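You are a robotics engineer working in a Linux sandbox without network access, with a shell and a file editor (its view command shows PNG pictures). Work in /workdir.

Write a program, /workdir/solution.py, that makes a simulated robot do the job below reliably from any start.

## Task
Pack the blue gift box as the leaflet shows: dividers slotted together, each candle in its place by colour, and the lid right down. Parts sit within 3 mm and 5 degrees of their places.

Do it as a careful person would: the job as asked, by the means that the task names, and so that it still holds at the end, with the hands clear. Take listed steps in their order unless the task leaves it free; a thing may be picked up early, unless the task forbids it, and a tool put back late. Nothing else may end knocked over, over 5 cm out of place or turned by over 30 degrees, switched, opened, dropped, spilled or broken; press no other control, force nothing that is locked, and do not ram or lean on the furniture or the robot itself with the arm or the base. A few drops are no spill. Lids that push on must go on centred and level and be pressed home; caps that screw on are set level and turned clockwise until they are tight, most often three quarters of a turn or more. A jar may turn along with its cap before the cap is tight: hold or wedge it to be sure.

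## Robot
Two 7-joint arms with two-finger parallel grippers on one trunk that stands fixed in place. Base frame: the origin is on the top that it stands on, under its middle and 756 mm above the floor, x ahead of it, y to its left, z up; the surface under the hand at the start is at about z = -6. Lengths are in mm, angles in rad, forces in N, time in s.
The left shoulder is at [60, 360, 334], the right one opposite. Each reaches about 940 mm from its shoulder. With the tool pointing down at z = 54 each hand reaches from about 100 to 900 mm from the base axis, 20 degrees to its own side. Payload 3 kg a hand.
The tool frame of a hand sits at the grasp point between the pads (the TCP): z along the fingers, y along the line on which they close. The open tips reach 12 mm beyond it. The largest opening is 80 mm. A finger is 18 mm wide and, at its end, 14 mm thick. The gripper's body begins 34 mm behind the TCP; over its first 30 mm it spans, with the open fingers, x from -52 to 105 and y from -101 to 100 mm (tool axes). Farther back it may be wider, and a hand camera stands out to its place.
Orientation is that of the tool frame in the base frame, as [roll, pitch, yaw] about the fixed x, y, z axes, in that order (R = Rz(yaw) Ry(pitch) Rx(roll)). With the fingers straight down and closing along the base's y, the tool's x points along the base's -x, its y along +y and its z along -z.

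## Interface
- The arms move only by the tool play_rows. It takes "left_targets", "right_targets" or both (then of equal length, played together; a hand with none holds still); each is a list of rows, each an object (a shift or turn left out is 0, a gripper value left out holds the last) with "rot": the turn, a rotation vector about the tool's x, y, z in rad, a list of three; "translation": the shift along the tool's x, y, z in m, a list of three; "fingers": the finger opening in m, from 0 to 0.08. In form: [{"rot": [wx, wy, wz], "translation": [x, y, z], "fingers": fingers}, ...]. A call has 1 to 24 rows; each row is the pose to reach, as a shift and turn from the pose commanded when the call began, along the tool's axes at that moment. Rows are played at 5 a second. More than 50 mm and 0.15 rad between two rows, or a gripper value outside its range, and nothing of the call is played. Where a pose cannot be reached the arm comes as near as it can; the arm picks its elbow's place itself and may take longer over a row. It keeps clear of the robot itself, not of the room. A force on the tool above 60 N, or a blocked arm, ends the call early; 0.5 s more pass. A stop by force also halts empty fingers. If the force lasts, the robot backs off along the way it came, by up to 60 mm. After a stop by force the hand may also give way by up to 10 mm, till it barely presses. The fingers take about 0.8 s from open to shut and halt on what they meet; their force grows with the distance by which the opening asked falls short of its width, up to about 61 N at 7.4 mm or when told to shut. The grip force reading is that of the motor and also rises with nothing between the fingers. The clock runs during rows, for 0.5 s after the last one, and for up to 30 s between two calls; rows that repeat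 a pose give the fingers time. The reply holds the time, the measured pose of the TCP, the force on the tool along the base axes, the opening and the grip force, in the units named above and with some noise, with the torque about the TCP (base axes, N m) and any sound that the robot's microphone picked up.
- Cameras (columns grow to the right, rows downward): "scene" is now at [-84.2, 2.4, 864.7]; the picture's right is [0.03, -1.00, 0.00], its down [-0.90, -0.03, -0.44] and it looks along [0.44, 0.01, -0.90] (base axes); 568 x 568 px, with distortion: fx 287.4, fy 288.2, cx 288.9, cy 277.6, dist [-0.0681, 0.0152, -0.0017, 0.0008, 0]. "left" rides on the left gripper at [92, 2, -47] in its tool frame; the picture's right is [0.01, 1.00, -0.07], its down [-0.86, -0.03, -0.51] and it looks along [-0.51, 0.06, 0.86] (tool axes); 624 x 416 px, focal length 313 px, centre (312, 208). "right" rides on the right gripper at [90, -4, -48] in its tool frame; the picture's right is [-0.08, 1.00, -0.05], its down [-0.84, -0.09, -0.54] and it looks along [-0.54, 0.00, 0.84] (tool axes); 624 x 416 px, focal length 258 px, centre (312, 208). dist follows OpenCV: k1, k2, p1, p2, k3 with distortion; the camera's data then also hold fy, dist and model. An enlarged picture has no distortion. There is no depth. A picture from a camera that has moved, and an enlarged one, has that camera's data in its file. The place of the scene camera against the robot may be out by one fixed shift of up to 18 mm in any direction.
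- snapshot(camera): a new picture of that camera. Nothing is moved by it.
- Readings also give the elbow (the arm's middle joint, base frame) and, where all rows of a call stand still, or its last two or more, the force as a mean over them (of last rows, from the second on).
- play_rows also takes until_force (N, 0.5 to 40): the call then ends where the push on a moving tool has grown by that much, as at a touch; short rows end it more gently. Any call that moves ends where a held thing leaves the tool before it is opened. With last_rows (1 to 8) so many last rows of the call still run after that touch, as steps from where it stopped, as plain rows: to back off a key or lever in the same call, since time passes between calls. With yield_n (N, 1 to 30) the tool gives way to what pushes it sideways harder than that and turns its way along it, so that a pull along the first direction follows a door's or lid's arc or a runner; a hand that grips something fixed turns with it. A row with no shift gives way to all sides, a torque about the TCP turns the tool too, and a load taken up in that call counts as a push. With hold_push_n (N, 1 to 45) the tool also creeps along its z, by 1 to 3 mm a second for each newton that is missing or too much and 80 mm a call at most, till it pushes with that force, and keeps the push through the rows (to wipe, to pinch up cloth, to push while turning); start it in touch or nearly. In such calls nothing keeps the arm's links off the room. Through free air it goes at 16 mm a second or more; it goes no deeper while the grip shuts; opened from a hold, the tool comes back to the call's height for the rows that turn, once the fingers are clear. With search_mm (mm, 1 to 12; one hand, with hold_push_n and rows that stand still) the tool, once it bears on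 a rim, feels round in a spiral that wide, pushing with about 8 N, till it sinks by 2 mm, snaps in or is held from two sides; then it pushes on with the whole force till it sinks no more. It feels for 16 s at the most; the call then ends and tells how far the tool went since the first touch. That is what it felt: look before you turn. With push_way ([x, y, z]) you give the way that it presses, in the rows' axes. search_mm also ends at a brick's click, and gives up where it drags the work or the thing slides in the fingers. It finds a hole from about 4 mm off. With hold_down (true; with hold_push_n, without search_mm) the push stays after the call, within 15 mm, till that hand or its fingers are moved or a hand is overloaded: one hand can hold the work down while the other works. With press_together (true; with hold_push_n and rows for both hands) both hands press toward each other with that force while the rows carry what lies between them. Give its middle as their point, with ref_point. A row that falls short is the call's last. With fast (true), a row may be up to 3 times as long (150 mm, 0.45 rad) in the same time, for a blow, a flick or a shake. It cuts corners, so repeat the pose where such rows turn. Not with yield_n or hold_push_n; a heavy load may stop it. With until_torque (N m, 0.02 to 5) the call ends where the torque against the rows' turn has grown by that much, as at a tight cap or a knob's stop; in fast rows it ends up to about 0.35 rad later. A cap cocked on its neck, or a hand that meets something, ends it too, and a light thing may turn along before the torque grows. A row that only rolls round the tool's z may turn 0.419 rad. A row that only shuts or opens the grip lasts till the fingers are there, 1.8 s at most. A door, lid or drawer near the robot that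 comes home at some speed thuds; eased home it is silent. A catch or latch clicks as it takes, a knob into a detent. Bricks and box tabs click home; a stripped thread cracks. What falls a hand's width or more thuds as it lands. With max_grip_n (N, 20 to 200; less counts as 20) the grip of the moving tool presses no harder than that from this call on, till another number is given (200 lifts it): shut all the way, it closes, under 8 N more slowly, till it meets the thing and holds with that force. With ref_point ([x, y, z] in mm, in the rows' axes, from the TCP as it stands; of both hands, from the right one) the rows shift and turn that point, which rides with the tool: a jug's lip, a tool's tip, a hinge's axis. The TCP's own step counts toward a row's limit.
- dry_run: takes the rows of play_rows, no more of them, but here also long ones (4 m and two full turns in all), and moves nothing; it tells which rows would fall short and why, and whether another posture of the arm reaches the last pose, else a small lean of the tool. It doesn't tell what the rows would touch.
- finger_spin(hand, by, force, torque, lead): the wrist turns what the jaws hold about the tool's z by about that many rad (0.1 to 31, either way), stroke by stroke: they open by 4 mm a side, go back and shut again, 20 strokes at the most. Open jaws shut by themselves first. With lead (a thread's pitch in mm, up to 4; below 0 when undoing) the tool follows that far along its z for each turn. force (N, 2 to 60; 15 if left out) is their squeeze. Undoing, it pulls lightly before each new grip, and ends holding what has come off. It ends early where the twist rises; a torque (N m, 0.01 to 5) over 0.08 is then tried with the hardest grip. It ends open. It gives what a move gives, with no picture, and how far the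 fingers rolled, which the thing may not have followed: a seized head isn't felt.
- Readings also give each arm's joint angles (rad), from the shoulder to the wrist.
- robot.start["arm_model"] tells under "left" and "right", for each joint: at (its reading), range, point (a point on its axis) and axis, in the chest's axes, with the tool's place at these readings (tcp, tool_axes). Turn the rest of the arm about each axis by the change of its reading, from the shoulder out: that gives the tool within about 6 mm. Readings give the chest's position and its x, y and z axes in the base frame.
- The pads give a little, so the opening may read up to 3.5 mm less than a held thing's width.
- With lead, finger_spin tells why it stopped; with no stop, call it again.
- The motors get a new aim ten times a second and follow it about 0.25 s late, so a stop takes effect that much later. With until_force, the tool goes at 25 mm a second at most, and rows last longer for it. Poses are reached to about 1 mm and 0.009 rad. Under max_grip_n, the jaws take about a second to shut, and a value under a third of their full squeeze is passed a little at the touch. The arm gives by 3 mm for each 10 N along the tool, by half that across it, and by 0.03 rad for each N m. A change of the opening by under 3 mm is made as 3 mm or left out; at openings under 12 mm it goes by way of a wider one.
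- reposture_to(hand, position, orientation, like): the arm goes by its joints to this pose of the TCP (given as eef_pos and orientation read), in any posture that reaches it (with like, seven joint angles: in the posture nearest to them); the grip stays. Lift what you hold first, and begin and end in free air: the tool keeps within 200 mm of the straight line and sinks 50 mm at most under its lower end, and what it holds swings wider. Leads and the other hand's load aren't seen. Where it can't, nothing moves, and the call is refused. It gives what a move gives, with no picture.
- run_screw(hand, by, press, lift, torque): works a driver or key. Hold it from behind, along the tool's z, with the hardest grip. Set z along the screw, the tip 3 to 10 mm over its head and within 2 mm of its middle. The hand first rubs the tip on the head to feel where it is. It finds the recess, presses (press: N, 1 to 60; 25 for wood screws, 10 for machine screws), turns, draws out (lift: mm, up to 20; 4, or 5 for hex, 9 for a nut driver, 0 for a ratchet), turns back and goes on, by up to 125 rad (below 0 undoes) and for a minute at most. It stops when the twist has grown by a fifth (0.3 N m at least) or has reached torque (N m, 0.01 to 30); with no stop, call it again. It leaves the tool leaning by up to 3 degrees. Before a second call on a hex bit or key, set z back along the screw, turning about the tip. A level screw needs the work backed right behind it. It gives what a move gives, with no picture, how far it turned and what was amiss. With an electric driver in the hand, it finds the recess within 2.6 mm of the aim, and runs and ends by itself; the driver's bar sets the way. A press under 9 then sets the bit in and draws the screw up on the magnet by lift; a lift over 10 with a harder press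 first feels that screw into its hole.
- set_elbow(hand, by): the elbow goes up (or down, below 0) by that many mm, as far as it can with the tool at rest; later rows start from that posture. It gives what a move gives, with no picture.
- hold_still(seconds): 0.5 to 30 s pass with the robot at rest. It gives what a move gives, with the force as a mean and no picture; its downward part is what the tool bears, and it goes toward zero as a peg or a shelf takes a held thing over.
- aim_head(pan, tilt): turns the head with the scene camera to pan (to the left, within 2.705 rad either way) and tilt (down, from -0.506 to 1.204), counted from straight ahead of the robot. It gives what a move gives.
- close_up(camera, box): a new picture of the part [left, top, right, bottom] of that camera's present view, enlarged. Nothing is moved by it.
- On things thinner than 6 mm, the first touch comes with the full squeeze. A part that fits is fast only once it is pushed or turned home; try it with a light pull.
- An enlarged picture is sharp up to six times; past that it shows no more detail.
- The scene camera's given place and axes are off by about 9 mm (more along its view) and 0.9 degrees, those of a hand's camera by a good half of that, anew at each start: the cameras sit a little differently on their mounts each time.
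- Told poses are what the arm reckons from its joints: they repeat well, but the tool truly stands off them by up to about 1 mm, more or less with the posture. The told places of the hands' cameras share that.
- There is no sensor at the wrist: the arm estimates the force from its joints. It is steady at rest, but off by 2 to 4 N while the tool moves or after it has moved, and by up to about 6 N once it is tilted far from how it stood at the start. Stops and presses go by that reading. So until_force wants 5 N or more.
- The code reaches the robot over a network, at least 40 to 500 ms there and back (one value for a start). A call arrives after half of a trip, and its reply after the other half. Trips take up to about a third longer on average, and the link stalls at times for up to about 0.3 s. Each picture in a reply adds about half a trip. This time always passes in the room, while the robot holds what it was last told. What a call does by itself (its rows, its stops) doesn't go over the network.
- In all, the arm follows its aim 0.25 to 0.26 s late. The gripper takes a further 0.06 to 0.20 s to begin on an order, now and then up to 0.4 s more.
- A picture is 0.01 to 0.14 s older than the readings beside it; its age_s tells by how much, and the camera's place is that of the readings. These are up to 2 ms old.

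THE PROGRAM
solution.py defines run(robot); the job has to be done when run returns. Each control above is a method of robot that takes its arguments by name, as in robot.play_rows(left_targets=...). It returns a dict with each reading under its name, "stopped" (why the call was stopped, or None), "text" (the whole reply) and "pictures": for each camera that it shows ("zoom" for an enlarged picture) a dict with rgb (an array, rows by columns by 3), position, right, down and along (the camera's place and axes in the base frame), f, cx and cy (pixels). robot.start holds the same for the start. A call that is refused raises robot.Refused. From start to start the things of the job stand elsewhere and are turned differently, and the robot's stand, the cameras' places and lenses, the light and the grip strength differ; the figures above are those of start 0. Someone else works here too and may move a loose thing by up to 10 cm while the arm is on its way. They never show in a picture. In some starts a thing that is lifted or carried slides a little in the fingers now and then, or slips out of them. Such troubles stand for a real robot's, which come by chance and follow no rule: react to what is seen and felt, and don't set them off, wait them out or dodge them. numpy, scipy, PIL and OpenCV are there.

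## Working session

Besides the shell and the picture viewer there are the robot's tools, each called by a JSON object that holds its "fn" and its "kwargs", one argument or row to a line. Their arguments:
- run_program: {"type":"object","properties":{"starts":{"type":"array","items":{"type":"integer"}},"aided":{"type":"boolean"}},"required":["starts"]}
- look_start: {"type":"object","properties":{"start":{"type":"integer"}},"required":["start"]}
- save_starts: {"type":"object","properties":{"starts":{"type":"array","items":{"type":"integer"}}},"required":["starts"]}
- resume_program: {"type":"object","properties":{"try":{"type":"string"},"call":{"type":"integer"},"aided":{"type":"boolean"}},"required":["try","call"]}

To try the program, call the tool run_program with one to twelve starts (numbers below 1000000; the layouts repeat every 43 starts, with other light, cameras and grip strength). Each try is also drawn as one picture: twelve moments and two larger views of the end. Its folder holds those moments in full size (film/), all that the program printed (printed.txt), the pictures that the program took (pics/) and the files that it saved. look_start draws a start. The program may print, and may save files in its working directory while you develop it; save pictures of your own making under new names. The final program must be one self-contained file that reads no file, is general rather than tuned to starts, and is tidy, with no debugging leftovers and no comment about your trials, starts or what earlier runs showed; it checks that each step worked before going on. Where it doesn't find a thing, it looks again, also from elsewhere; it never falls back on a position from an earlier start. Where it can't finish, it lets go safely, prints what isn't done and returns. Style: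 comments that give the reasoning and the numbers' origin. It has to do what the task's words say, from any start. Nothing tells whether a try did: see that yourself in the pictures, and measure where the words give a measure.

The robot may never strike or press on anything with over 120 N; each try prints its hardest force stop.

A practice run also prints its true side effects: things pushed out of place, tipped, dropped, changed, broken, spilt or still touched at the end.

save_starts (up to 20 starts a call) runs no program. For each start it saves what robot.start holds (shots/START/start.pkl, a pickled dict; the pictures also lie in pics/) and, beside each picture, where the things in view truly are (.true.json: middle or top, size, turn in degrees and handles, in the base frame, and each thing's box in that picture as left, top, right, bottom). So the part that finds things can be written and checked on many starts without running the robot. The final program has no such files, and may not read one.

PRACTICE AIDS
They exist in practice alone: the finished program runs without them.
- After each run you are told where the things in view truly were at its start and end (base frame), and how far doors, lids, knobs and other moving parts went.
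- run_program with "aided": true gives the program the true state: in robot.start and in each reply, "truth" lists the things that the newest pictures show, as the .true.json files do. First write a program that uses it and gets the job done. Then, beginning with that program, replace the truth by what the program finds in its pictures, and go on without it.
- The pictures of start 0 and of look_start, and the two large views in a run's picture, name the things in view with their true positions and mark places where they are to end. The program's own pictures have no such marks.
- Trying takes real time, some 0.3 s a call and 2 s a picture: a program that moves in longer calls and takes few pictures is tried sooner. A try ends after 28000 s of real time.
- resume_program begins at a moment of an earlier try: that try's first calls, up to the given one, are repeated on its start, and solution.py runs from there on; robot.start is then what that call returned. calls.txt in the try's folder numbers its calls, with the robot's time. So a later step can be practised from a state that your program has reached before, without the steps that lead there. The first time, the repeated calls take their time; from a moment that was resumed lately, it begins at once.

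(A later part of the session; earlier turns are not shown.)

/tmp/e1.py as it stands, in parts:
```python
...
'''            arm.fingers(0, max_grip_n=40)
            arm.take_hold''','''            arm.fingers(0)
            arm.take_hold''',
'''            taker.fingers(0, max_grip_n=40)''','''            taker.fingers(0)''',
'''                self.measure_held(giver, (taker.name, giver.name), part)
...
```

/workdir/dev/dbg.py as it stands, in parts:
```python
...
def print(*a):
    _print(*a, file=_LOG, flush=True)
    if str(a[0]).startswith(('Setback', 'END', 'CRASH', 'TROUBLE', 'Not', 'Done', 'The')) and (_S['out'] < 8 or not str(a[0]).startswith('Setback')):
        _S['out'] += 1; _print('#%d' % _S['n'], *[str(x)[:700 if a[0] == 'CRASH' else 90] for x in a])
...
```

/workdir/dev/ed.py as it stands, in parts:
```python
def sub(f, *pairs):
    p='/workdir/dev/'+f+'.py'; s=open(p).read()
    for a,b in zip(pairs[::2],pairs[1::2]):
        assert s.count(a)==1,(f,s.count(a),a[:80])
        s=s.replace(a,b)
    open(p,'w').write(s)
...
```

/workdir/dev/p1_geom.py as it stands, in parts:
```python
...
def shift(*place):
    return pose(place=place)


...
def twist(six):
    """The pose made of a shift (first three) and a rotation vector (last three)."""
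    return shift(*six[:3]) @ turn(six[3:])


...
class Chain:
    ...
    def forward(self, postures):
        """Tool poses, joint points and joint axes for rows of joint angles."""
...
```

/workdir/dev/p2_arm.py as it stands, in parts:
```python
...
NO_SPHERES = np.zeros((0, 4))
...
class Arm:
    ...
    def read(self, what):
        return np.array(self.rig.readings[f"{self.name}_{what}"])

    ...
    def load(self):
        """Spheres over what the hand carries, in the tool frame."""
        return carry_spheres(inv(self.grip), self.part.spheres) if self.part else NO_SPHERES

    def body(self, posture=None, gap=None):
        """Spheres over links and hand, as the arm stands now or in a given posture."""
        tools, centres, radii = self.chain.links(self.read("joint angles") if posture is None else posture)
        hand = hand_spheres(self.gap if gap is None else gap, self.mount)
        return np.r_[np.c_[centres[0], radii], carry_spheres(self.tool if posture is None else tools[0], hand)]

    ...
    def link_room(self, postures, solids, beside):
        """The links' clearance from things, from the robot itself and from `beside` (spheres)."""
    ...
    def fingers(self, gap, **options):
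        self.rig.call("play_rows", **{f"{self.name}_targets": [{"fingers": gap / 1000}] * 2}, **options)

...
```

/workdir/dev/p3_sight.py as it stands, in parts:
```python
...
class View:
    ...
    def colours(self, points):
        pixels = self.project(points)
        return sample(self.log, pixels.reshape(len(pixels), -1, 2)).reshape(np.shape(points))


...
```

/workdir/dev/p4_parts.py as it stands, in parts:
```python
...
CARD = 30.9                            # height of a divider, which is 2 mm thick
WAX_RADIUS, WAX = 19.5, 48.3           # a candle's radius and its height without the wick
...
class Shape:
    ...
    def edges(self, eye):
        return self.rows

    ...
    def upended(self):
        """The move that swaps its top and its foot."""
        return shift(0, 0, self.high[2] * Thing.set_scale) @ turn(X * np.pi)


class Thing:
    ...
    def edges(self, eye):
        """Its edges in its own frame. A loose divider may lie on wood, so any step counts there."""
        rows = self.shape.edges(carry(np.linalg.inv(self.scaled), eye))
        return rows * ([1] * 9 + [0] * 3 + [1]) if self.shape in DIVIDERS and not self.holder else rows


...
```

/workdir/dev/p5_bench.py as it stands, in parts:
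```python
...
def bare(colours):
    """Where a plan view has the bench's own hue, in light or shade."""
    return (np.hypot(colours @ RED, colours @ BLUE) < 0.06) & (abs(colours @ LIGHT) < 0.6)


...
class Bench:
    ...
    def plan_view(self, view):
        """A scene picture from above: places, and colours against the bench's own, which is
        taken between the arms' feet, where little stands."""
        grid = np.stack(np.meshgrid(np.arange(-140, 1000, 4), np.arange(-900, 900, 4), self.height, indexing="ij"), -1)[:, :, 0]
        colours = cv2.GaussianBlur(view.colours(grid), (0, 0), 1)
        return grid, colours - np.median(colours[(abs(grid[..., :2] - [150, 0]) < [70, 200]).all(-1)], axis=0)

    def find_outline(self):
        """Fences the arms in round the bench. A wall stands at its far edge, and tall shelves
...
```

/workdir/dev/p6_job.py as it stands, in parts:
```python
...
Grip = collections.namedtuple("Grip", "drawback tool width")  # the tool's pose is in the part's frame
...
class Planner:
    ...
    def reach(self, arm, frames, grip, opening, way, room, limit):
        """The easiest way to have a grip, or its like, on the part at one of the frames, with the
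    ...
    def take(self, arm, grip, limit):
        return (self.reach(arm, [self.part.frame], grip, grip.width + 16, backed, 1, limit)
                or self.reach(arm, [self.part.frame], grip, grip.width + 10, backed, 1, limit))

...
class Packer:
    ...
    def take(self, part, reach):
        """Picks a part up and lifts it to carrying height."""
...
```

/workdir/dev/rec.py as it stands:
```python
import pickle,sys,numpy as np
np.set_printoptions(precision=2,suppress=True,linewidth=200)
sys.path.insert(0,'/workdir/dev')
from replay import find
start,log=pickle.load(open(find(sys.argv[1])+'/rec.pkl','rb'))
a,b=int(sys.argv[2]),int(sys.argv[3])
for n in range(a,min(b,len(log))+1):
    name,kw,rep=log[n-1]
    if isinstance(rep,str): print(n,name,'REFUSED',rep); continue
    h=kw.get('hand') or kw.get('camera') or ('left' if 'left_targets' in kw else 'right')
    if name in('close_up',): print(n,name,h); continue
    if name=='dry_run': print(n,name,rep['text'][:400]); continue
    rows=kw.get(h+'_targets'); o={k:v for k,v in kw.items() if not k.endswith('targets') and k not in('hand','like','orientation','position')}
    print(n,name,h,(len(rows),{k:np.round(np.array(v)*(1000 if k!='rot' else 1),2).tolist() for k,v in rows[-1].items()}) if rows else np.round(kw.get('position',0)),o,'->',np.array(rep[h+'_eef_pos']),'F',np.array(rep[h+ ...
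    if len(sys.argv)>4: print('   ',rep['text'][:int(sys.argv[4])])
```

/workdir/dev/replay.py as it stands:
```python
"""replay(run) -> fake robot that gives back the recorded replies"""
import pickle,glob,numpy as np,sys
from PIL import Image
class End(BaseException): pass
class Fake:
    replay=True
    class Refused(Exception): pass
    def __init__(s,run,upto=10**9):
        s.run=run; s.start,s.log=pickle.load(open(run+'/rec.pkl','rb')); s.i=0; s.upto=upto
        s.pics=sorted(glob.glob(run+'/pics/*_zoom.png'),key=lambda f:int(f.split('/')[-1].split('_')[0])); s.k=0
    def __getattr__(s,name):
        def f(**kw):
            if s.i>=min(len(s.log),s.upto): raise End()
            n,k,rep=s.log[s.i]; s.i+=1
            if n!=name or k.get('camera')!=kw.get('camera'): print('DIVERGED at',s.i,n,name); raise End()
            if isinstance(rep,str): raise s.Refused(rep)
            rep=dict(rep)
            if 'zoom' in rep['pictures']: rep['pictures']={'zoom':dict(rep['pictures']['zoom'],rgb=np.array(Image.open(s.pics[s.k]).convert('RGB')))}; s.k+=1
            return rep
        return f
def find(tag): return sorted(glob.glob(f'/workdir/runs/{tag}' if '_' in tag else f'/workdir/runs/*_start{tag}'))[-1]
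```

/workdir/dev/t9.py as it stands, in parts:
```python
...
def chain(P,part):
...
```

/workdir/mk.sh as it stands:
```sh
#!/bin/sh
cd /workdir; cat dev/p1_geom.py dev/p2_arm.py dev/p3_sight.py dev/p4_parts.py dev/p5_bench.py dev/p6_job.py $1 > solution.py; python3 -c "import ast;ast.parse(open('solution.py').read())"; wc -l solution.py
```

```bash
cd /workdir && sed -i "s/sub('\(p[0-9]_[a-z]*\)\.py'/sub('\1'/" /tmp/e1.py && python3 - <<'E'
s=open('/tmp/e1.py').read()
s=s[:s.index("sub('p2_arm'")]
s=s.replace("'''            arm.fingers(0)\n","'''            arm.fingers(0, max_grip_n=reach.grip.force)\n").replace("taker.fingers(0)'''","taker.fingers(0, max_grip_n=take.grip.force)'''")
s+='''
sub('p6_job',
\'\'\'Grip = collections.namedtuple("Grip", "drawback tool width")  # the tool's pose is in the part's frame\'\'\',
\'\'\'Grip = collections.namedtuple("Grip", "drawback tool width force", defaults=[40])  # `tool` is in the part's frame\'\'\',
"shift(0, 0, -16), CARD * scale)", "shift(0, 0, -16), CARD * scale, 20)",
"grips.append(Grip(drawback, tool, 2 * WAX_RADIUS * scale))", "grips.append(Grip(drawback, tool, 2 * WAX_RADIUS * scale, 60))",
"[Grip(drawback, shape.upended() @ tool, width) for drawback, tool, width in tops]", "[grip._replace(tool=shape.upended() @ grip.tool) for grip in tops]",
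"""    across, less deep where it lies low, or by its two ends; a divider by an end, or where it lies
    flat by its two edges.""", """    across and firmly, less deep where it lies low, or by its two ends; a divider by an end, or
    where it lies flat by its two edges, as gently as the jaws can.""")
'''
open('/tmp/e1.py','w').write(s)
E
python3 /tmp/e1.py && ./mk.sh dev/dbg.py && (OMP_NUM_THREADS=1 python3 dev/t9.py 13 14 & OMP_NUM_THREADS=1 python3 dev/t9.py 22 4 ; wait)
```

```text
2243 solution.py
13 14s 
    purp(202,-343) r d1.2 c2.7(47°) w40 5s z28 REST r d0.0 c1.0(47°) w40 up1.0 1s
22 20s 
    long(220,347) l d2.0 c2.7(57°) w2 1s z25 EXCH l d0.0 c1.5(46°) w2 / r d2.4 c0.9(46°) w2 at [420. -25. 244.] 1s
    shor(308,349) l d3.5 c2.8(34°) w2 1s put l d3.5 c2.0(34°) w2
    shor(264,348) r d1.9 c1.4(11°) w2 0s put r d1.9 c1.1(11°) w2
    purp(160,-261)L r d0.5 c3.9(43°) w40 1s z21 EXCH r d0.0 c1.9(67°) w40 / l d0.8 c1.7(67°) w40 at [413. -31. 263.] 2s
    purp(160,-261)L r d1.2 c3.9(43°) w40 5s z28 REST r d0.0 c1.4(43°) w40 up0.0 0s
4 12s 
    long(261,342) l d4.9 c3.3(46°) w2 1s put l d4.9 c1.2(46°) w2
    shor(304,340) l d3.5 c2.6(34°) w2 1s put l d3.5 c2.0(34°) w2
14 20s 
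    purp(200,-435) r d0.8 c10.1(11°) w38 5s put r d0.8 c1.9(11°) w38
    yell(170,-346)L l d8.6 c5.2(25°) w40 3s z50 REST l d0.0 c1.0(65°) w40 up1.0 0s
    yell(170,-346)L l d8.9 c3.3(48°) w40 3s z0 EXCH l d0.0 c2.6(91°) w40 / r d0.0 c2.0(45°) w38 at [360.  14. 146.] 2s
```

{"fn": "run_program", "kwargs": {
  "starts": [14,13,9,7,12,19,23,24,27,4],
  "aided": true
}}

```text
start 14: the simulator could not run this start; take another

start 13: the simulator could not run this start; take another

start 9: the simulator could not run this start; take another

start 7: the program ran to its end; ended at 394 s after 183 calls; force stops 1, the hardest at 62 N; side effects: pressed on rack with the arm or base; picture: runs/025_start7/film.png
truly, at the start (base frame, mm): gift box middle [230.0, -54.0, 10.0], turned -122.0 degrees; long divider middle [210.0, 240.0, 22.0], turned 97.0 degrees; short divider middle [254.0, 246.0, 22.0], turned 97.0 degrees; short divider middle [298.0, 251.0, 22.0], turned 97.0 degrees; cream votive middle [417.0, 362.0, 32.0], turned 116.0 degrees; purple votive middle [146.0, -216.0, 21.0], turned -137.0 degrees; yellow votive middle [391.0, 142.0, 32.0], turned -117.0 degrees; yellow votive middle [194.0, -309.0, 32.0], turned -152.0 degrees; purple votive middle [343.0, 341.0, 32.0], turned 12.0 degrees; cream votive middle [224.0, -226.0, 32.0], turned 8.0 degrees; gift box lid middle [386.0, -336.0, 36.0], turned 136.0 degrees; yellow t-shirt middle [577.0, 41.0, 38.0], its own corners (two of the hem, then the upper outer ends) [[477.0, 77.0, -6.0], [509.0, 61.0, -6.0], [482.0, -4.0, 23.0], [483.0, 10.0, -4.0]], the middle of its top edge [637.0, 22.0, 71.0], 12% lying open; divider board middle [294.0, 251.0, 4.0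], turned -83.0 degrees; gift box leaflet middle [597.0, -360.0, 125.0], turned -87.0 degrees
truly, at the end (base frame, mm): gift box middle [260.0, -75.0, 10.0], turned -110.0 degrees; long divider middle [260.0, -75.0, 11.0], turned 70.0 degrees; short divider middle [471.0, -52.0, 1.0], turned 60.0 degrees; short divider middle [268.0, -53.0, 11.0], turned 160.0 degrees; cream votive middle [417.0, 362.0, 32.0], turned 116.0 degrees; purple votive middle [146.0, -216.0, 21.0], turned -137.0 degrees; yellow votive middle [390.0, 142.0, 32.0], turned -117.0 degrees; yellow votive middle [194.0, -309.0, 32.0], turned -152.0 degrees; purple votive middle [343.0, 341.0, 32.0], turned 12.0 degrees; cream votive middle [224.0, -226.0, 32.0], turned 8.0 degrees; gift box lid middle [386.0, -336.0, 36.0], turned 136.0 degrees; yellow t-shirt middle [577.0, 41.0, 38.0], its own corners (two of the hem, then the upper outer ends) [[477.0, 77.0, -6.0], [509.0, 61.0, -6.0], [479.0, -5.0, 12.0], [483.0, 10.0, -4.0]], the middle of its top edge [638.0, 22.0, 70.0], 13% lying open; lid board middle [329.0, -314.0, -2.0], turned -87.0 degrees; divider board middle [293.0, 251.0, 4.0], turned -83.0 degrees; gift box leaflet middle [597.0, -360.0, 125.0], turned -87.0 degrees
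#59 Setback: the left arm was stopped: stopped (left hand): the arm was blocked (forearm on so
#151 Setback: the short divider caught on an edge.
#153 Setback: the short divider can't be put down as it is held.
#155 Setback: the short divider can't be put down as it is held.
#157 Setback: the short divider can't be put down as it is held.
#159 Setback: the short divider can't be put down as it is held.
#161 Setback: the short divider can't be put down as it is held.
#163 Setback: the short divider can't be put down as it is held.
#183 Not done: short divider, yellow candle, purple candle, cream candle, cream candle, purple 
#183 END calls 183 sim 394 s cpu 178 s

start 12: the program ran to its end; ended at 827 s after 430 calls; force stops 0; side effects: none; picture: runs/025_start12/film.png
truly, at the start (base frame, mm): gift box middle [294.0, 83.0, 12.0], turned -154.0 degrees; long divider middle [235.0, 410.0, 24.0], turned 97.0 degrees; short divider middle [279.0, 415.0, 24.0], turned 97.0 degrees; short divider middle [324.0, 421.0, 24.0], turned 97.0 degrees; purple votive middle [192.0, -230.0, 23.0], turned 107.0 degrees; cream votive middle [417.0, 386.0, 34.0], turned 117.0 degrees; yellow votive middle [273.0, -229.0, 34.0], turned 22.0 degrees; yellow votive middle [259.0, 519.0, 34.0], turned -16.0 degrees; cream votive middle [245.0, -365.0, 14.0], turned -175.0 degrees; purple votive middle [382.0, 277.0, 23.0], turned -163.0 degrees; gift box lid middle [399.0, -203.0, 38.0], turned 173.0 degrees; yellow t-shirt middle [613.0, 181.0, 40.0], its own corners (two of the hem, then the upper outer ends) [[514.0, 217.0, -4.0], [546.0, 201.0, -4.0], [519.0, 136.0, 25.0], [519.0, 150.0, -2.0]], the middle of its top edge [673.0, 163.0, 73.0],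 12% lying open; gift box leaflet middle [631.0, -174.0, 127.0], turned -86.0 degrees; lid board middle [362.0, -185.0, 0.0], turned -89.0 degrees
truly, at the end (base frame, mm): gift box middle [294.0, 84.0, 12.0], turned -154.0 degrees; gift box lid middle [294.0, 84.0, 49.0], turned -154.0 degrees; divider board middle [319.0, 420.0, 6.0], turned -83.0 degrees
#430 Done: the box is packed and shut.
#430 END calls 430 sim 827 s cpu 212 s

start 19: the program ran to its end; ended at 824 s after 407 calls; force stops 0; side effects: none; picture: runs/025_start19/film.png
truly, at the start (base frame, mm): gift box middle [326.0, -17.0, 12.0], turned -139.0 degrees; long divider middle [266.0, 264.0, 24.0], turned 92.0 degrees; short divider middle [308.0, 266.0, 24.0], turned 92.0 degrees; short divider middle [351.0, 268.0, 24.0], turned 92.0 degrees; purple votive middle [204.0, -293.0, 23.0], turned 35.0 degrees; cream votive middle [289.0, -355.0, 33.0], turned -163.0 degrees; yellow votive middle [353.0, 146.0, 33.0], turned 3.0 degrees; yellow votive middle [439.0, 180.0, 33.0], turned 86.0 degrees; cream votive middle [205.0, -168.0, 23.0], turned 139.0 degrees; purple votive middle [532.0, 333.0, 14.0], turned -94.0 degrees; gift box lid middle [464.0, -293.0, 37.0], turned 61.0 degrees; gift box leaflet middle [650.0, -336.0, 128.0], turned -86.0 degrees; yellow t-shirt middle [627.0, 65.0, 41.0], its own corners (two of the hem, then the upper outer ends) [[526.0, 100.0, -3.0], [559.0, 84.0, -3.0], [532.0, 19.0, 26.0], [533.0, 33.0, -1.0]], the middle of its top edge [686.0, 47.0, 74.0], 12% lying open; divider board middle [346.0, 268.0, 6.0], turned -88.0 degrees; lid board middle [382.0, -293.0, 1.0], turned -86.0 degrees
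truly, at the end (base frame, mm): gift box middle [327.0, -16.0, 12.0], turned -139.0 degrees; yellow votive middle [376.0, -4.0, 26.0], turned 82.0 degrees; purple votive middle [346.0, 31.0, 26.0], turned -60.0 degrees; gift box lid middle [328.0, -17.0, 47.0], turned 41.0 degrees; lid board middle [382.0, -293.0, 1.0], turned -86.0 degrees; divider board middle [346.0, 268.0, 6.0], turned -88.0 degrees; gift box leaflet middle [650.0, -336.0, 128.0], turned -86.0 degrees
#407 Done: the box is packed and shut.
#407 END calls 407 sim 824 s cpu 237 s

start 23: the simulator could not run this start; take another

start 24: the program ran to its end; ended at 834 s after 417 calls; force stops 0; side effects: none; picture: runs/025_start24/film.png
truly, at the start (base frame, mm): gift box middle [304.0, 34.0, 10.0], turned -175.0 degrees; long divider middle [243.0, 310.0, 22.0], turned 98.0 degrees; short divider middle [286.0, 316.0, 22.0], turned 98.0 degrees; short divider middle [330.0, 321.0, 22.0], turned 98.0 degrees; cream votive middle [382.0, 209.0, 31.0], turned 155.0 degrees; purple votive middle [393.0, 355.0, 31.0], turned -76.0 degrees; yellow votive middle [299.0, -255.0, 32.0], turned -163.0 degrees; yellow votive middle [226.0, -290.0, 21.0], turned 65.0 degrees; purple votive middle [419.0, 519.0, 12.0], turned 9.0 degrees; cream votive middle [217.0, -192.0, 21.0], turned -109.0 degrees; gift box lid middle [487.0, -263.0, 35.0], turned -78.0 degrees; gift box leaflet middle [670.0, -224.0, 125.0], turned -82.0 degrees; yellow t-shirt middle [629.0, 129.0, 38.0], its own corners (two of the hem, then the upper outer ends) [[527.0, 159.0, -6.0], [560.0, 145.0, -6.0], [536.0, 79.0, 23.0], [536.0, 92.0, -4.0]], the middle of its top edge [689.0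, 114.0, 71.0], 12% lying open; divider board middle [325.0, 321.0, 3.0], turned -82.0 degrees; lid board middle [401.0, -245.0, -2.0], turned -84.0 degrees
truly, at the end (base frame, mm): gift box middle [304.0, 34.0, 10.0], turned -175.0 degrees; gift box lid middle [305.0, 35.0, 46.0], turned 5.0 degrees; divider board middle [325.0, 321.0, 3.0], turned -82.0 degrees; lid board middle [401.0, -245.0, -2.0], turned -84.0 degrees
#164 Setback: it doesn't show how the purple candle sits in the fingers.
#417 Done: the box is packed and shut.
#417 END calls 417 sim 834 s cpu 210 s

start 27: the program ran to its end; ended at 852 s after 412 calls; force stops 0; side effects: none; picture: runs/025_start27/film.png
truly, at the start (base frame, mm): gift box middle [366.0, 22.0, 14.0], turned 84.0 degrees; long divider middle [281.0, 318.0, 26.0], turned 82.0 degrees; short divider middle [325.0, 312.0, 26.0], turned 82.0 degrees; short divider middle [369.0, 305.0, 26.0], turned 82.0 degrees; purple votive middle [214.0, -197.0, 25.0], turned -149.0 degrees; cream votive middle [455.0, 211.0, 36.0], turned -23.0 degrees; yellow votive middle [437.0, 344.0, 36.0], turned -123.0 degrees; yellow votive middle [183.0, -344.0, 16.0], turned 87.0 degrees; cream votive middle [252.0, -273.0, 35.0], turned -107.0 degrees; purple votive middle [480.0, 479.0, 16.0], turned 174.0 degrees; gift box lid middle [440.0, -214.0, 39.0], turned -1.0 degrees; gift box leaflet middle [649.0, -324.0, 128.0], turned -88.0 degrees; yellow t-shirt middle [637.0, 77.0, 41.0], its own corners (two of the hem, then the upper outer ends) [[538.0, 116.0, -3.0], [569.0, 99.0, -3.0], [541.0, 34.0, 26.0], [542.0, 48.0, -1.0]], the middle of its top edge [696.0, 58.0, 74.0], 12% lying open; lid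 board middle [382.0, -286.0, 1.0], turned -90.0 degrees; divider board middle [365.0, 306.0, 7.0], turned -98.0 degrees
truly, at the end (base frame, mm): gift box middle [367.0, 22.0, 14.0], turned 84.0 degrees; purple votive middle [348.0, 72.0, 28.0], turned -70.0 degrees; gift box lid middle [367.0, 23.0, 50.0], turned -96.0 degrees; divider board middle [365.0, 306.0, 7.0], turned -98.0 degrees; lid board middle [382.0, -286.0, 1.0], turned -90.0 degrees
#328 Setback: the yellow candle has swivelled in the fingers.
#412 Done: the box is packed and shut.
#412 END calls 412 sim 852 s cpu 213 s

start 4: the program ran to its end; ended at 782 s after 412 calls; force stops 0; side effects: none; picture: runs/025_start4/film.png
truly, at the start (base frame, mm): gift box middle [319.0, 87.0, 13.0], turned -74.0 degrees; long divider middle [261.0, 342.0, 24.0], turned 87.0 degrees; short divider middle [304.0, 340.0, 24.0], turned 87.0 degrees; short divider middle [346.0, 338.0, 24.0], turned 87.0 degrees; purple votive middle [201.0, -212.0, 34.0], turned 131.0 degrees; cream votive middle [452.0, 404.0, 34.0], turned -40.0 degrees; yellow votive middle [455.0, 322.0, 34.0], turned -173.0 degrees; yellow votive middle [210.0, -128.0, 34.0], turned 71.0 degrees; cream votive middle [199.0, -285.0, 34.0], turned 145.0 degrees; purple votive middle [304.0, 232.0, 34.0], turned 89.0 degrees; gift box lid middle [372.0, -245.0, 38.0], turned 15.0 degrees; gift box leaflet middle [590.0, -313.0, 128.0], turned -94.0 degrees; yellow t-shirt middle [613.0, 105.0, 41.0], its own corners (two of the hem, then the upper outer ends) [[517.0, 151.0, -3.0], [548.0, 131.0, -3.0], [514.0, 69.0, 26.0], [516.0, 83.0, -1.0]], the middle of its top edge [670.0, 80.0, 74.0], 12%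 lying open; lid board middle [327.0, -223.0, 1.0], turned -95.0 degrees; divider board middle [342.0, 338.0, 6.0], turned -93.0 degrees
truly, at the end (base frame, mm): gift box middle [321.0, 86.0, 13.0], turned -74.0 degrees; cream votive middle [343.0, 93.0, 26.0], turned -114.0 degrees; yellow votive middle [311.0, 36.0, 26.0], turned 129.0 degrees; gift box lid middle [321.0, 87.0, 48.0], turned -73.0 degrees; divider board middle [341.0, 338.0, 6.0], turned -93.0 degrees; gift box leaflet middle [590.0, -313.0, 128.0], turned -94.0 degrees; lid board middle [327.0, -223.0, 1.0], turned -95.0 degrees
#284 Setback: the left arm was stopped: stopped (left hand): the held thing left the tool; the 
#412 Done: the box is packed and shut.
#412 END calls 412 sim 782 s cpu 201 s
```

```bash
cd /workdir; ls runs | grep 025; ls runs/025_start14 | head -5; grep -v "^miss\|^marks" runs/025_start7/log.txt | cut -c1-300 | head -60; python3 dev/rec.py 025_start7 52 66 0 | grep -v "^ *$" | cut -c1-330
```

```text
025_start12
025_start13
025_start14
025_start19
025_start23
025_start24
025_start27
025_start4
025_start7
025_start9
log.txt
o007.jpg
o008.jpg
o009.jpg
o010.jpg
#10 t16 search  -> box@[232. -31.  11.] 0.90; rack@[259. 271.  10.] 0.98; lid@[ 388. -323.   16.] 0.82; leaflet@[ 589. -346.  126.] 0.98; long divider@[ 0.  0. 15.] 0.00; short divider@[ 0.  0. 15.] 0.00; short divider@[ 0.  0. 15.] 0.00; purple candle@[361. 369.  17.] 0.70; purple candle@[ 144. -19
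#30 t60 calibrate left -> [ 3.2  1.   4.5  0.2 -0.5  0.3] scene [13.9  0.9  4.7 -0.   0.3 -0.8] scale 1.0244 box [229.5 -54.   -7.4   0.    0.   57.7]
#45 t136 calibrate right -> [ 0.7 -3.4 -3.3 -0.9  0.6  0.6] scene [15.5 -0.1  3.5 -0.   0.3 -0.9] scale 1.0242 box [229.9 -54.8  -5.8   0.    0.   57.7]
#52 t143 search  -> box@[230. -55.  12.] 0.90; rack@[255. 245.  11.] 0.98; lid@[ 390. -341.   16.] 0.83; leaflet@[ 592. -361.  126.] 0.97; long divider@[ 0.  0. 16.] 0.00; short divider@[ 0.  0. 16.] 0.00; short divider@[ 0.  0. 16.] 0.00; purple candle@[351. 345.  18.] 0.98; purple candle@[ 145. -2
#53 t143 read_leaflet scene -> (yellow,purple,cream,cream,purple,yellow)
#54 t143 find_board  -> 1
#56 t143 fetch  -> long divider@[211. 239.  24.] right d0.0 c1.2(0 deg) w2 / right d0.0 c1.7(0 deg) w2
#59 reposture_to STOP stopped (left hand): the arm was blocked (forearm on something outside); the commanded pose is now the measure []
Setback: the left arm was stopped: stopped (left hand): the arm was blocked (forearm on something outside); the commanded pose is now the measured one.
#59 t161 fetch  -> long divider@[211. 239.  24.] right d0.0 c1.4(0 deg) w2 / right d0.0 c1.7(0 deg) w2
#65 t176 sight right long divider@[211. 239.  24.] True -> 1.35 ERR[0.2 0.1 1.5] tilt 0
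#68 t180 sight right long divider@[210. 240.  24.] False -> 0.55 ERR[ 0.6 -0.2  1.5] tilt 0
#78 t199 measure_held  -> long divider box [230.1 -54.6  -6.1   0.    0.   57.6] grip [ 0.4  0.1 29.9 -0.1  0.2  0. ] sup (0.88,0.94,1.00,0.92) gap 1.7 left ERR[ 0.7 -0.1  1.2] tilt 0
#81 t203 measure_held  -> long divider box [230.3 -54.8  -6.1   0.    0.   57.7] grip [ 0.5  0.1 29.9 -0.1  0.2  0. ] sup (0.83,0.89,0.97,0.88) gap 1.7 left ERR[ 0.7 -0.6  0.4] tilt 0
#85 t213 lower  -> 0.1 F[ 1.2 -2.2 10.6]
#90 t219 miss  -> 0.06 ERR[ 0.2 -0.8  1.2] tilt 0 sup (0.65,1.00)
#90 t219 fetch  -> short divider@[299. 251.  23.] left d1.9 c3.1(11 deg) w2 / left d1.9 c1.3(11 deg) w2
#96 t234 sight left short divider@[299. 251.  23.] True -> 2.15 ERR[-1.1  1.7  1.5] tilt 0
#99 t239 sight left short divider@[298. 253.  24.] False -> 0.67 ERR[-0.9  2.4  1.5] tilt 0
#110 t255 measure_held  -> short divider box [229.7 -54.   -7.3   0.    0.   57.7] grip [ 17.9   0.1  36.4   0.1 -12.7  -0. ] sup (0.93,0.78,0.83,0.60) gap 1.7 right ERR[ 0.2  0.  -0. ] tilt 2
#113 t267 measure_held  -> short divider box [229.7 -53.9  -7.1   0.    0.   57.7] grip [ 17.7   0.1  36.7   0.1 -13.2   0.1] sup (0.93,0.77,0.66,0.55) gap 1.7 right ERR[-0.1  0.1  0.1] tilt 1
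#117 t285 lower  -> 0.0 F[-1.8  2.5  8.3]
#122 t291 miss  -> 0.23 ERR[-0.5  0.3  0.1] tilt 0 sup (0.91,0.59)
#122 t291 fetch  -> short divider@[254. 248.  24.] left d2.7 c2.6(23 deg) w2 / left d2.7 c1.0(23 deg) w2
#126 t300 sight left short divider@[254. 248.  24.] True -> 1.22 ERR[-0.7  1.   1.5] tilt 0
#129 t303 sight left short divider@[253. 247.  24.] False -> 0.24 ERR[-0.7  1.2  1.5] tilt 0
#139 t319 measure_held  -> short divider box [229.5 -54.2  -7.4   0.    0.   57.7] grip [ 12.3   0.6  41.2  -0.4 -22.4  -0.1] sup (0.86,0.81,0.88,0.63) gap 1.7 right ERR[-0.3  1.  -1.2] tilt 0
#142 t329 measure_held  -> short divider box [229.8 -54.1  -7.3   0.    0.   57.7] grip [42.8  0.7 -6.6 -1.4 60.  -1.5] sup (0.87,0.79,0.76,None) gap 1.7 right ERR[ 4.1 -1.9 40.4] tilt 0
#151 play_rows STOP stopped in row 3 (left hand): the force on the tool passed its limit at 62 N (the readings are from after the  []
#151 t355 lower  -> 37.0 F[ 0.  -1.5  1.9]
Setback: the short divider caught on an edge.
#152 t357 exchange  -> short divider@[217. -75. 106.] NONE
#153 t357 clearings short divider@[217. -75. 106.] -> ([520.  316.   -5.8],[144.   20.   -5.8],[112.  424.   -5.8],[272.   68.   -5.8])
#153 t357 set_down left !! the short divider can't be put down as it is held
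Setback: the short divider can't be put down as it is held.
#154 t360 exchange  -> short divider@[217. -75. 105.] NONE
#155 t360 clearings short divider@[217. -75. 105.] -> ([520.  316.   -5.8],[144.   20.   -5.8],[272.   68.   -5.8],[108.  432.   -5.8])
#155 t360 set_down left !! the short divider can't be put down as it is held
Setback: the short divider can't be put down as it is held.
#156 t362 exchange  -> short divider@[217. -75. 105.] NONE
#157 t362 clearings short divider@[217. -75. 105.] -> ([520.  316.   -5.8],[148.   24.   -5.8],[112.  424.   -5.8],[272.   68.   -5.8])
#157 t362 set_down left !! the short divider can't be put down as it is held
Setback: the short divider can't be put down as it is held.
#159 t365 clearings short divider@[217. -75. 105.] -> ([520.  316.   -5.8],[144.   20.   -5.8],[272.   68.   -5.8],[108.  432.   -5.8])
#159 t365 set_down left !! the short divider can't be put down as it is held
Setback: the short divider can't be put down as it is held.
#161 t367 clearings short divider@[217. -75. 105.] -> ([520.  316.   -5.8],[144.   20.   -5.8],[112.  424.   -5.8],[272.   68.   -5.8])
#161 t367 set_down left !! the short divider can't be put down as it is held
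Setback: the short divider can't be put down as it is held.
#163 t369 clearings short divider@[217. -75. 105.] -> ([520.  316.   -5.8],[148.   24.   -5.8],[112.  424.   -5.8],[272.   68.   -5.8])
#163 t369 set_down left !! the short divider can't be put down as it is held
Setback: the short divider can't be put down as it is held.
#165 t370 clearings short divider@[217. -75. 105.] -> ([520.  316.   -5.8],[152.   32.   -5.8],[112.  428.   -5.8],[272.   68.   -5.8])
#165 t370 set_down left !! the short divider can't be put down as it is held
Setback: the short divider can't be put down as it is held.
#167 t372 clearings short divider@[217. -75. 105.] -> ([520.  316.   -5.8],[144.   20.   -5.8],[112.  424.   -5.8],[272.   68.   -5.8])
#167 t372 set_down left !! the short divider can't be put down as it is held
Setback: the short divider can't be put down as it is held.
#169 t375 clearings short divider@[217. -75. 105.] -> ([520.  316.   -5.8],[144.   20.   -5.8],[112.  424.   -5.8],[272.   68.   -5.8])
#169 t375 set_down left !! the short divider can't be put down as it is held
52 close_up scene
53 close_up scene
54 close_up scene
55 close_up scene
56 close_up scene
57 reposture_to left [429. -41. 186.] {} -> [428.9 -41.1 186.4] F [-0.1 -0.5  0. ] gap 80.0 q [ 0.61  0.37  0.11  1.94  0.34  1.21 -2.5 ] None
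58 play_rows right (2, {'fingers': 18.0}) {} -> [ 319.8 -519.8  330.1] F [ 2.  -0.3  0. ] gap 18.3 q [-0.55 -0.79 -0.01  2.77 -0.    1.16 -2.75] None
59 reposture_to left [330. 514. 343.] {} -> [430.7 382.5 381.9] F [-1.7  0.2  1.9] gap 80.0 q [ 0.55 -0.57 -0.46  2.42 -0.35  1.4  -2.2 ] stopped (left hand): the arm was blocked (forearm on something outside); the commanded pos
60 reposture_to left [429. -41. 186.] {} -> [429.  -41.1 186.4] F [-1.9 -0.1 -0.6] gap 80.0 q [ 0.33  0.4   0.42  1.95  0.23  1.18 -2.43] None
61 play_rows right (2, {'fingers': 18.0}) {} -> [ 320.8 -519.6  331.3] F [1.3 0.  0.9] gap 18.3 q [-0.55 -0.79 -0.01  2.77 -0.    1.17 -2.75] None
62 reposture_to left [320. 520. 330.] {} -> [320.  520.  329.9] F [ 0.  -0.2  1.3] gap 80.0 q [ 0.07 -0.93 -0.55  2.75 -0.46  1.27 -2.34] None
63 reposture_to right [426.  64. 196.] {} -> [426.7  62.8 196.3] F [-1.  -0.8  1.2] gap 18.3 q [ 0.58  0.24  0.31  2.15 -0.26  0.81 -3.16] None
64 reposture_to right [211. 239. 111.] {} -> [211.1 239.1 111.5] F [ 1.3 -0.9  1.8] gap 18.3 q [ 0.89  0.57  0.45  1.95 -0.37  0.71 -3.28] None
65 close_up right
66 dry_run every row is in reach
```

View /workdir/runs/025_start7/film.png

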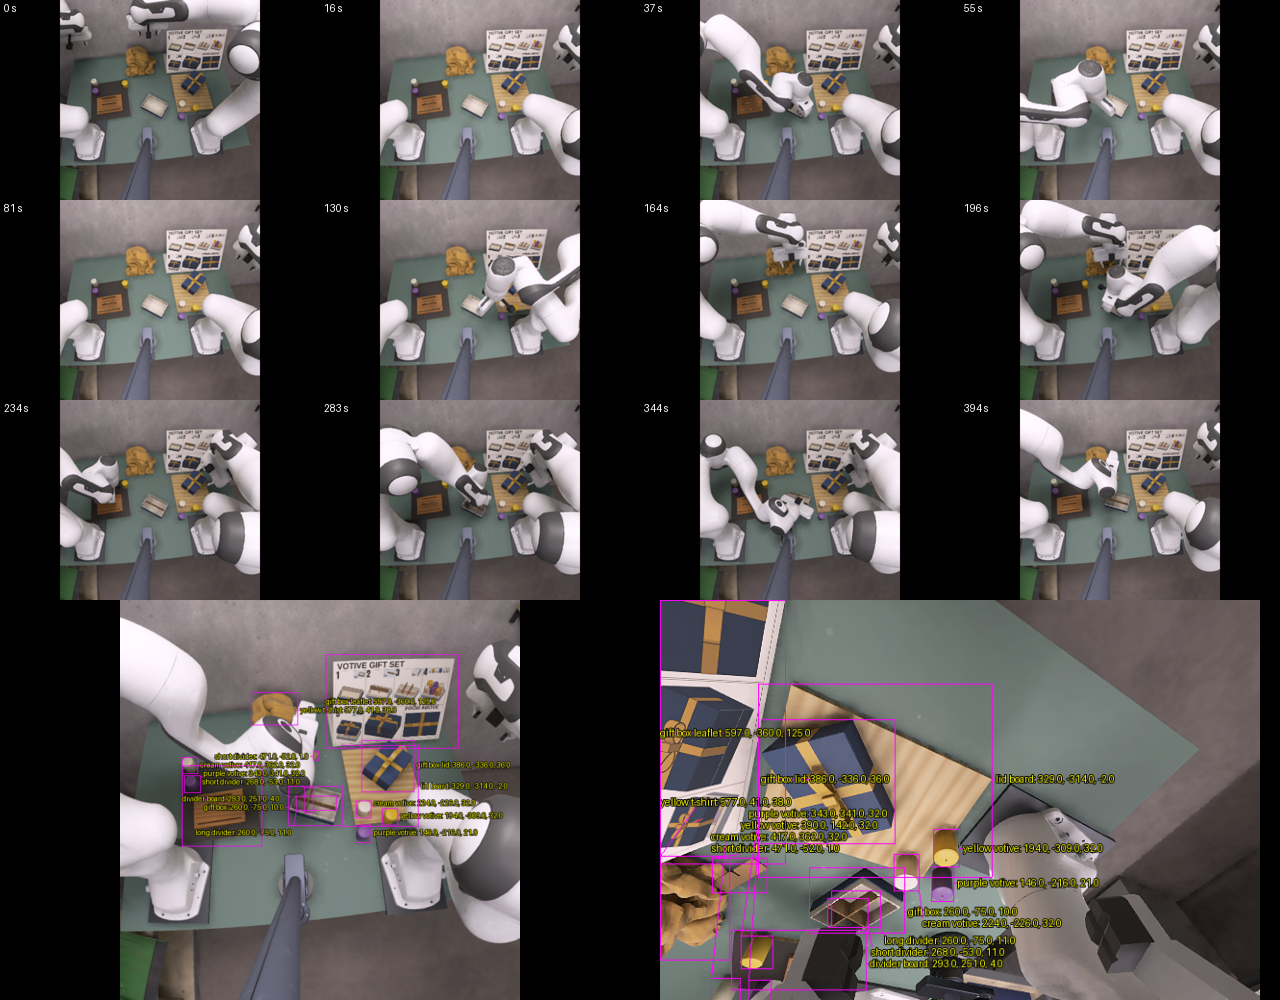

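```bash
cd /workdir && cat > dev/t15.py <<'E'
import sys,pickle,numpy as np
src=''.join(open('/workdir/dev/'+f).read() for f in ['p1_geom.py','p2_arm.py','p3_sight.py','p4_parts.py','p5_bench.py','p6_job.py'])
exec(src)
np.set_printoptions(precision=2,suppress=True,linewidth=200)
start,log=pickle.load(open('/workdir/runs/025_start7/rec.pkl','rb'))
class R: pass
r=R(); r.start=start
P=Packer(r); rig=P.rig
print(P.bench.outline, P.bench.fence[-1])
a=rig.arms['left']
for n in (57,59,62):
    name,kw,rep=log[n-1]
    rig.readings.update(rep)
    print(n,np.round(kw['like'],2),rep['time'],a.read('joint angles'),a.read('elbow'))
    print(a.body()[3:14,:3].round().T)
    if n==59: print(rep['text'][:900])
q0=np.array(log[56][2]['left_joint angles']); q1=np.array(log[58][1]['like'])
for q in np.linspace(q0,q1,6):
    t,p,_=a.chain.forward(q); print(q,t[0][:3,3],p[3][0],p[4][0])
E
python3 dev/t15.py; ls runs/025_start7/film runs/025_start7/pics | head -40 | tr '\n' ' '
```

```text
[[-120.17  580.82]
 [ -78.81 -618.58]
 [ 722.86 -590.94]
 [ 681.5   608.47]] [[    1.       0.03     0.     -14.92]
 [   -0.03     1.       0.   -1984.56]
 [    0.       0.       1.   -2000.  ]
 [   -1.      -0.03     0.    -699.01]
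 [    0.03    -1.       0.     559.62]
 [    0.       0.      -1.   -1000.  ]]
57 [ 0.65  0.37  0.07  1.94  0.35  1.21 -2.52] 154.3 [ 0.61  0.37  0.11  1.94  0.34  1.21 -2.5 ] [210.  242.9 600. ]
[[ 83. 106. 129. 177. 243. 253. 295. 336. 377. 419. 460.]
 [344. 328. 311. 206. 281. 209. 170. 131.  92.  53.  14.]
 [408. 482. 555. 602. 598. 661. 609. 558. 506. 454. 403.]]
59 [ 0.52 -1.17 -0.8   2.67 -0.73  1.53 -2.03] 160.7 [ 0.55 -0.57 -0.46  2.42 -0.35  1.4  -2.2 ] [-15.  448.9 639. ]
[[ 23. -13. -50. -22.  -7.  14.  85. 156. 227. 299. 370.]
 [383. 405. 427. 401. 497. 463. 446. 429. 412. 395. 378.]
 [401. 467. 533. 652. 628. 716. 692. 669. 645. 622. 598.]]
time: 160.7
left_eef_pos: [430.7, 382.5, 381.9]
left_orientation: [-2.974, 0.007, 0.682]
left_ft_force: [-1.7, 0.2, 1.9]
left_torque: [-0.03, -0.21, -0.09]
left_finger_gap: 80.0
left_gripper_force: 0.1
left_joint angles: [0.548, -0.574, -0.459, 2.417, -0.353, 1.4, -2.203]
left_elbow: [-15.0, 448.9, 639.0]
right_eef_pos: [321.0, -519.3, 331.6]
right_orientation: [-3.14, 0.004, -0.939]
right_ft_force: [1.4, 0.0, 0.4]
right_torque: [0.09, -0.04, -0.01]
right_finger_gap: 18.3
right_gripper_force: 0.0
right_joint angles: [-0.545, -0.792, -0.005, 2.768, -0.002, 1.168, -2.751]
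right_elbow: [-83.3, -274.0, 614.8]
the left forearm leant on something, up to 542 N
chest position: [-0.2, 0.4, 334.2]
chest axes: [[1.0, 0.0003, 0.0], [-0.0003, 1.0, 0.0002], [0.0, -0.0002, 1.0]]
head pan, tilt: [-0.07, 1.131]
hardest press of base, trunk or arm so far: 538 N
stops so far: 1
stopped (left hand): the arm
62 [ 0.07 -0.93 -0.55  2.75 -0.46  1.27 -2.34] 169.9 [ 0.07 -0.93 -0.55  2.75 -0.46  1.27 -2.34] [-147.2  418.9  579.1]
[[  -3.  -66. -129. -135. -160. -131.  -58.   14.   87.  160.  233.]
 [ 365.  370.  374.  375.  463.  458.  468.  478.  488.  498.  508.]
 [ 381.  429.  476.  601.  559.  650.  628.  605.  582.  560.  537.]]
[ 0.61  0.37  0.11  1.94  0.34  1.21 -2.5 ] [428.2  -41.2  186.95] [209.9  243.47 599.81] [460.28  13.89 402.68]
[ 0.59  0.06 -0.07  2.09  0.12  1.27 -2.41] [478.54  93.49 282.28] [146.7  308.59 644.82] [464.39 125.14 504.53]
[ 0.58 -0.25 -0.25  2.23 -0.09  1.34 -2.32] [478.52 235.25 358.69] [ 70.88 377.72 660.19] [432.47 247.93 578.51]
[ 0.56 -0.56 -0.43  2.38 -0.31  1.4  -2.22] [438.48 364.13 395.2 ] [ -9.39 444.39 642.13] [374.28 366.45 610.78]
[ 0.54 -0.86 -0.62  2.52 -0.52  1.47 -2.13] [380.88 460.99 386.31] [-84.38 502.09 590.67] [306.43 463.88 598.57]
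[ 0.52 -1.17 -0.8   2.67 -0.73  1.53 -2.03] [329.66 514.   343.45] [-144.03  545.16  510.09] [246.09 527.25 551.89]
runs/025_start7/film: 00_0s.png 01_16s.png 02_37s.png 03_55s.png 04_81s.png 05_130s.png 06_164s.png 07_196s.png 08_234s.png 09_283s.png 10_344s.png 11_394s.png  runs/025_start7/pics: 000_left.json 000_left.png 000_right.json 000_right.png 000_scene.json 000_scene.png 010_zoom.json 010_zoom.png 011_zoom.json 011_zoom.png 012_zoom.json 012_zoom.png 013_zoom.json 013_zoom.png 017_zoom.json 017_zoom.png 020_zoom.json 020_zoom.png 025_zoom.json 025_zoom.png 031_zoom.json 031_zoom.png 036_zoom.json 036_zoom.png 039_zoom.json 
```

```bash
cd /workdir && cat >> dev/t15.py <<'E'
b=P.bench
ims=[]
for six in ([0]*6,[13.9,0.9,4.7,0,0.3,-0.8],[15.5,-0.1,3.5,0,0.3,-0.9]):
    b.first_view.frame=b.first_view.told@twist(np.array(six)/[1,1,1,57.3,57.3,57.3]); b.find_outline(); print(b.outline.round())
    print(a.link_room(q1[None],b.fence,NO_SPHERES))
    grid,col=b.plan_view(b.first_view)
    im=np.clip(np.exp(b.first_view.colours(grid))-25,0,255).astype(np.uint8)[::-1,::-1,::-1].copy()
    m=bare(col)[::-1,::-1]
    ims.append(np.vstack([im,np.dstack([m*255]*3).astype(np.uint8)]))
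cv2.imwrite('m.png',np.hstack(ims))
E
python3 dev/t15.py | tail -16
```

```text
[ 0.52 -1.17 -0.8   2.67 -0.73  1.53 -2.03] [329.66 514.   343.45] [-144.03  545.16  510.09] [246.09 527.25 551.89]
[[-120.  581.]
 [ -79. -619.]
 [ 723. -591.]
 [ 682.  608.]]
[-100.66]
[[-142.  893.]
 [ -72. -643.]
 [ 722. -607.]
 [ 652.  929.]]
[150.47]
[[-147.  893.]
 [ -70. -648.]
 [ 726. -608.]
 [ 649.  933.]]
[150.47]
```

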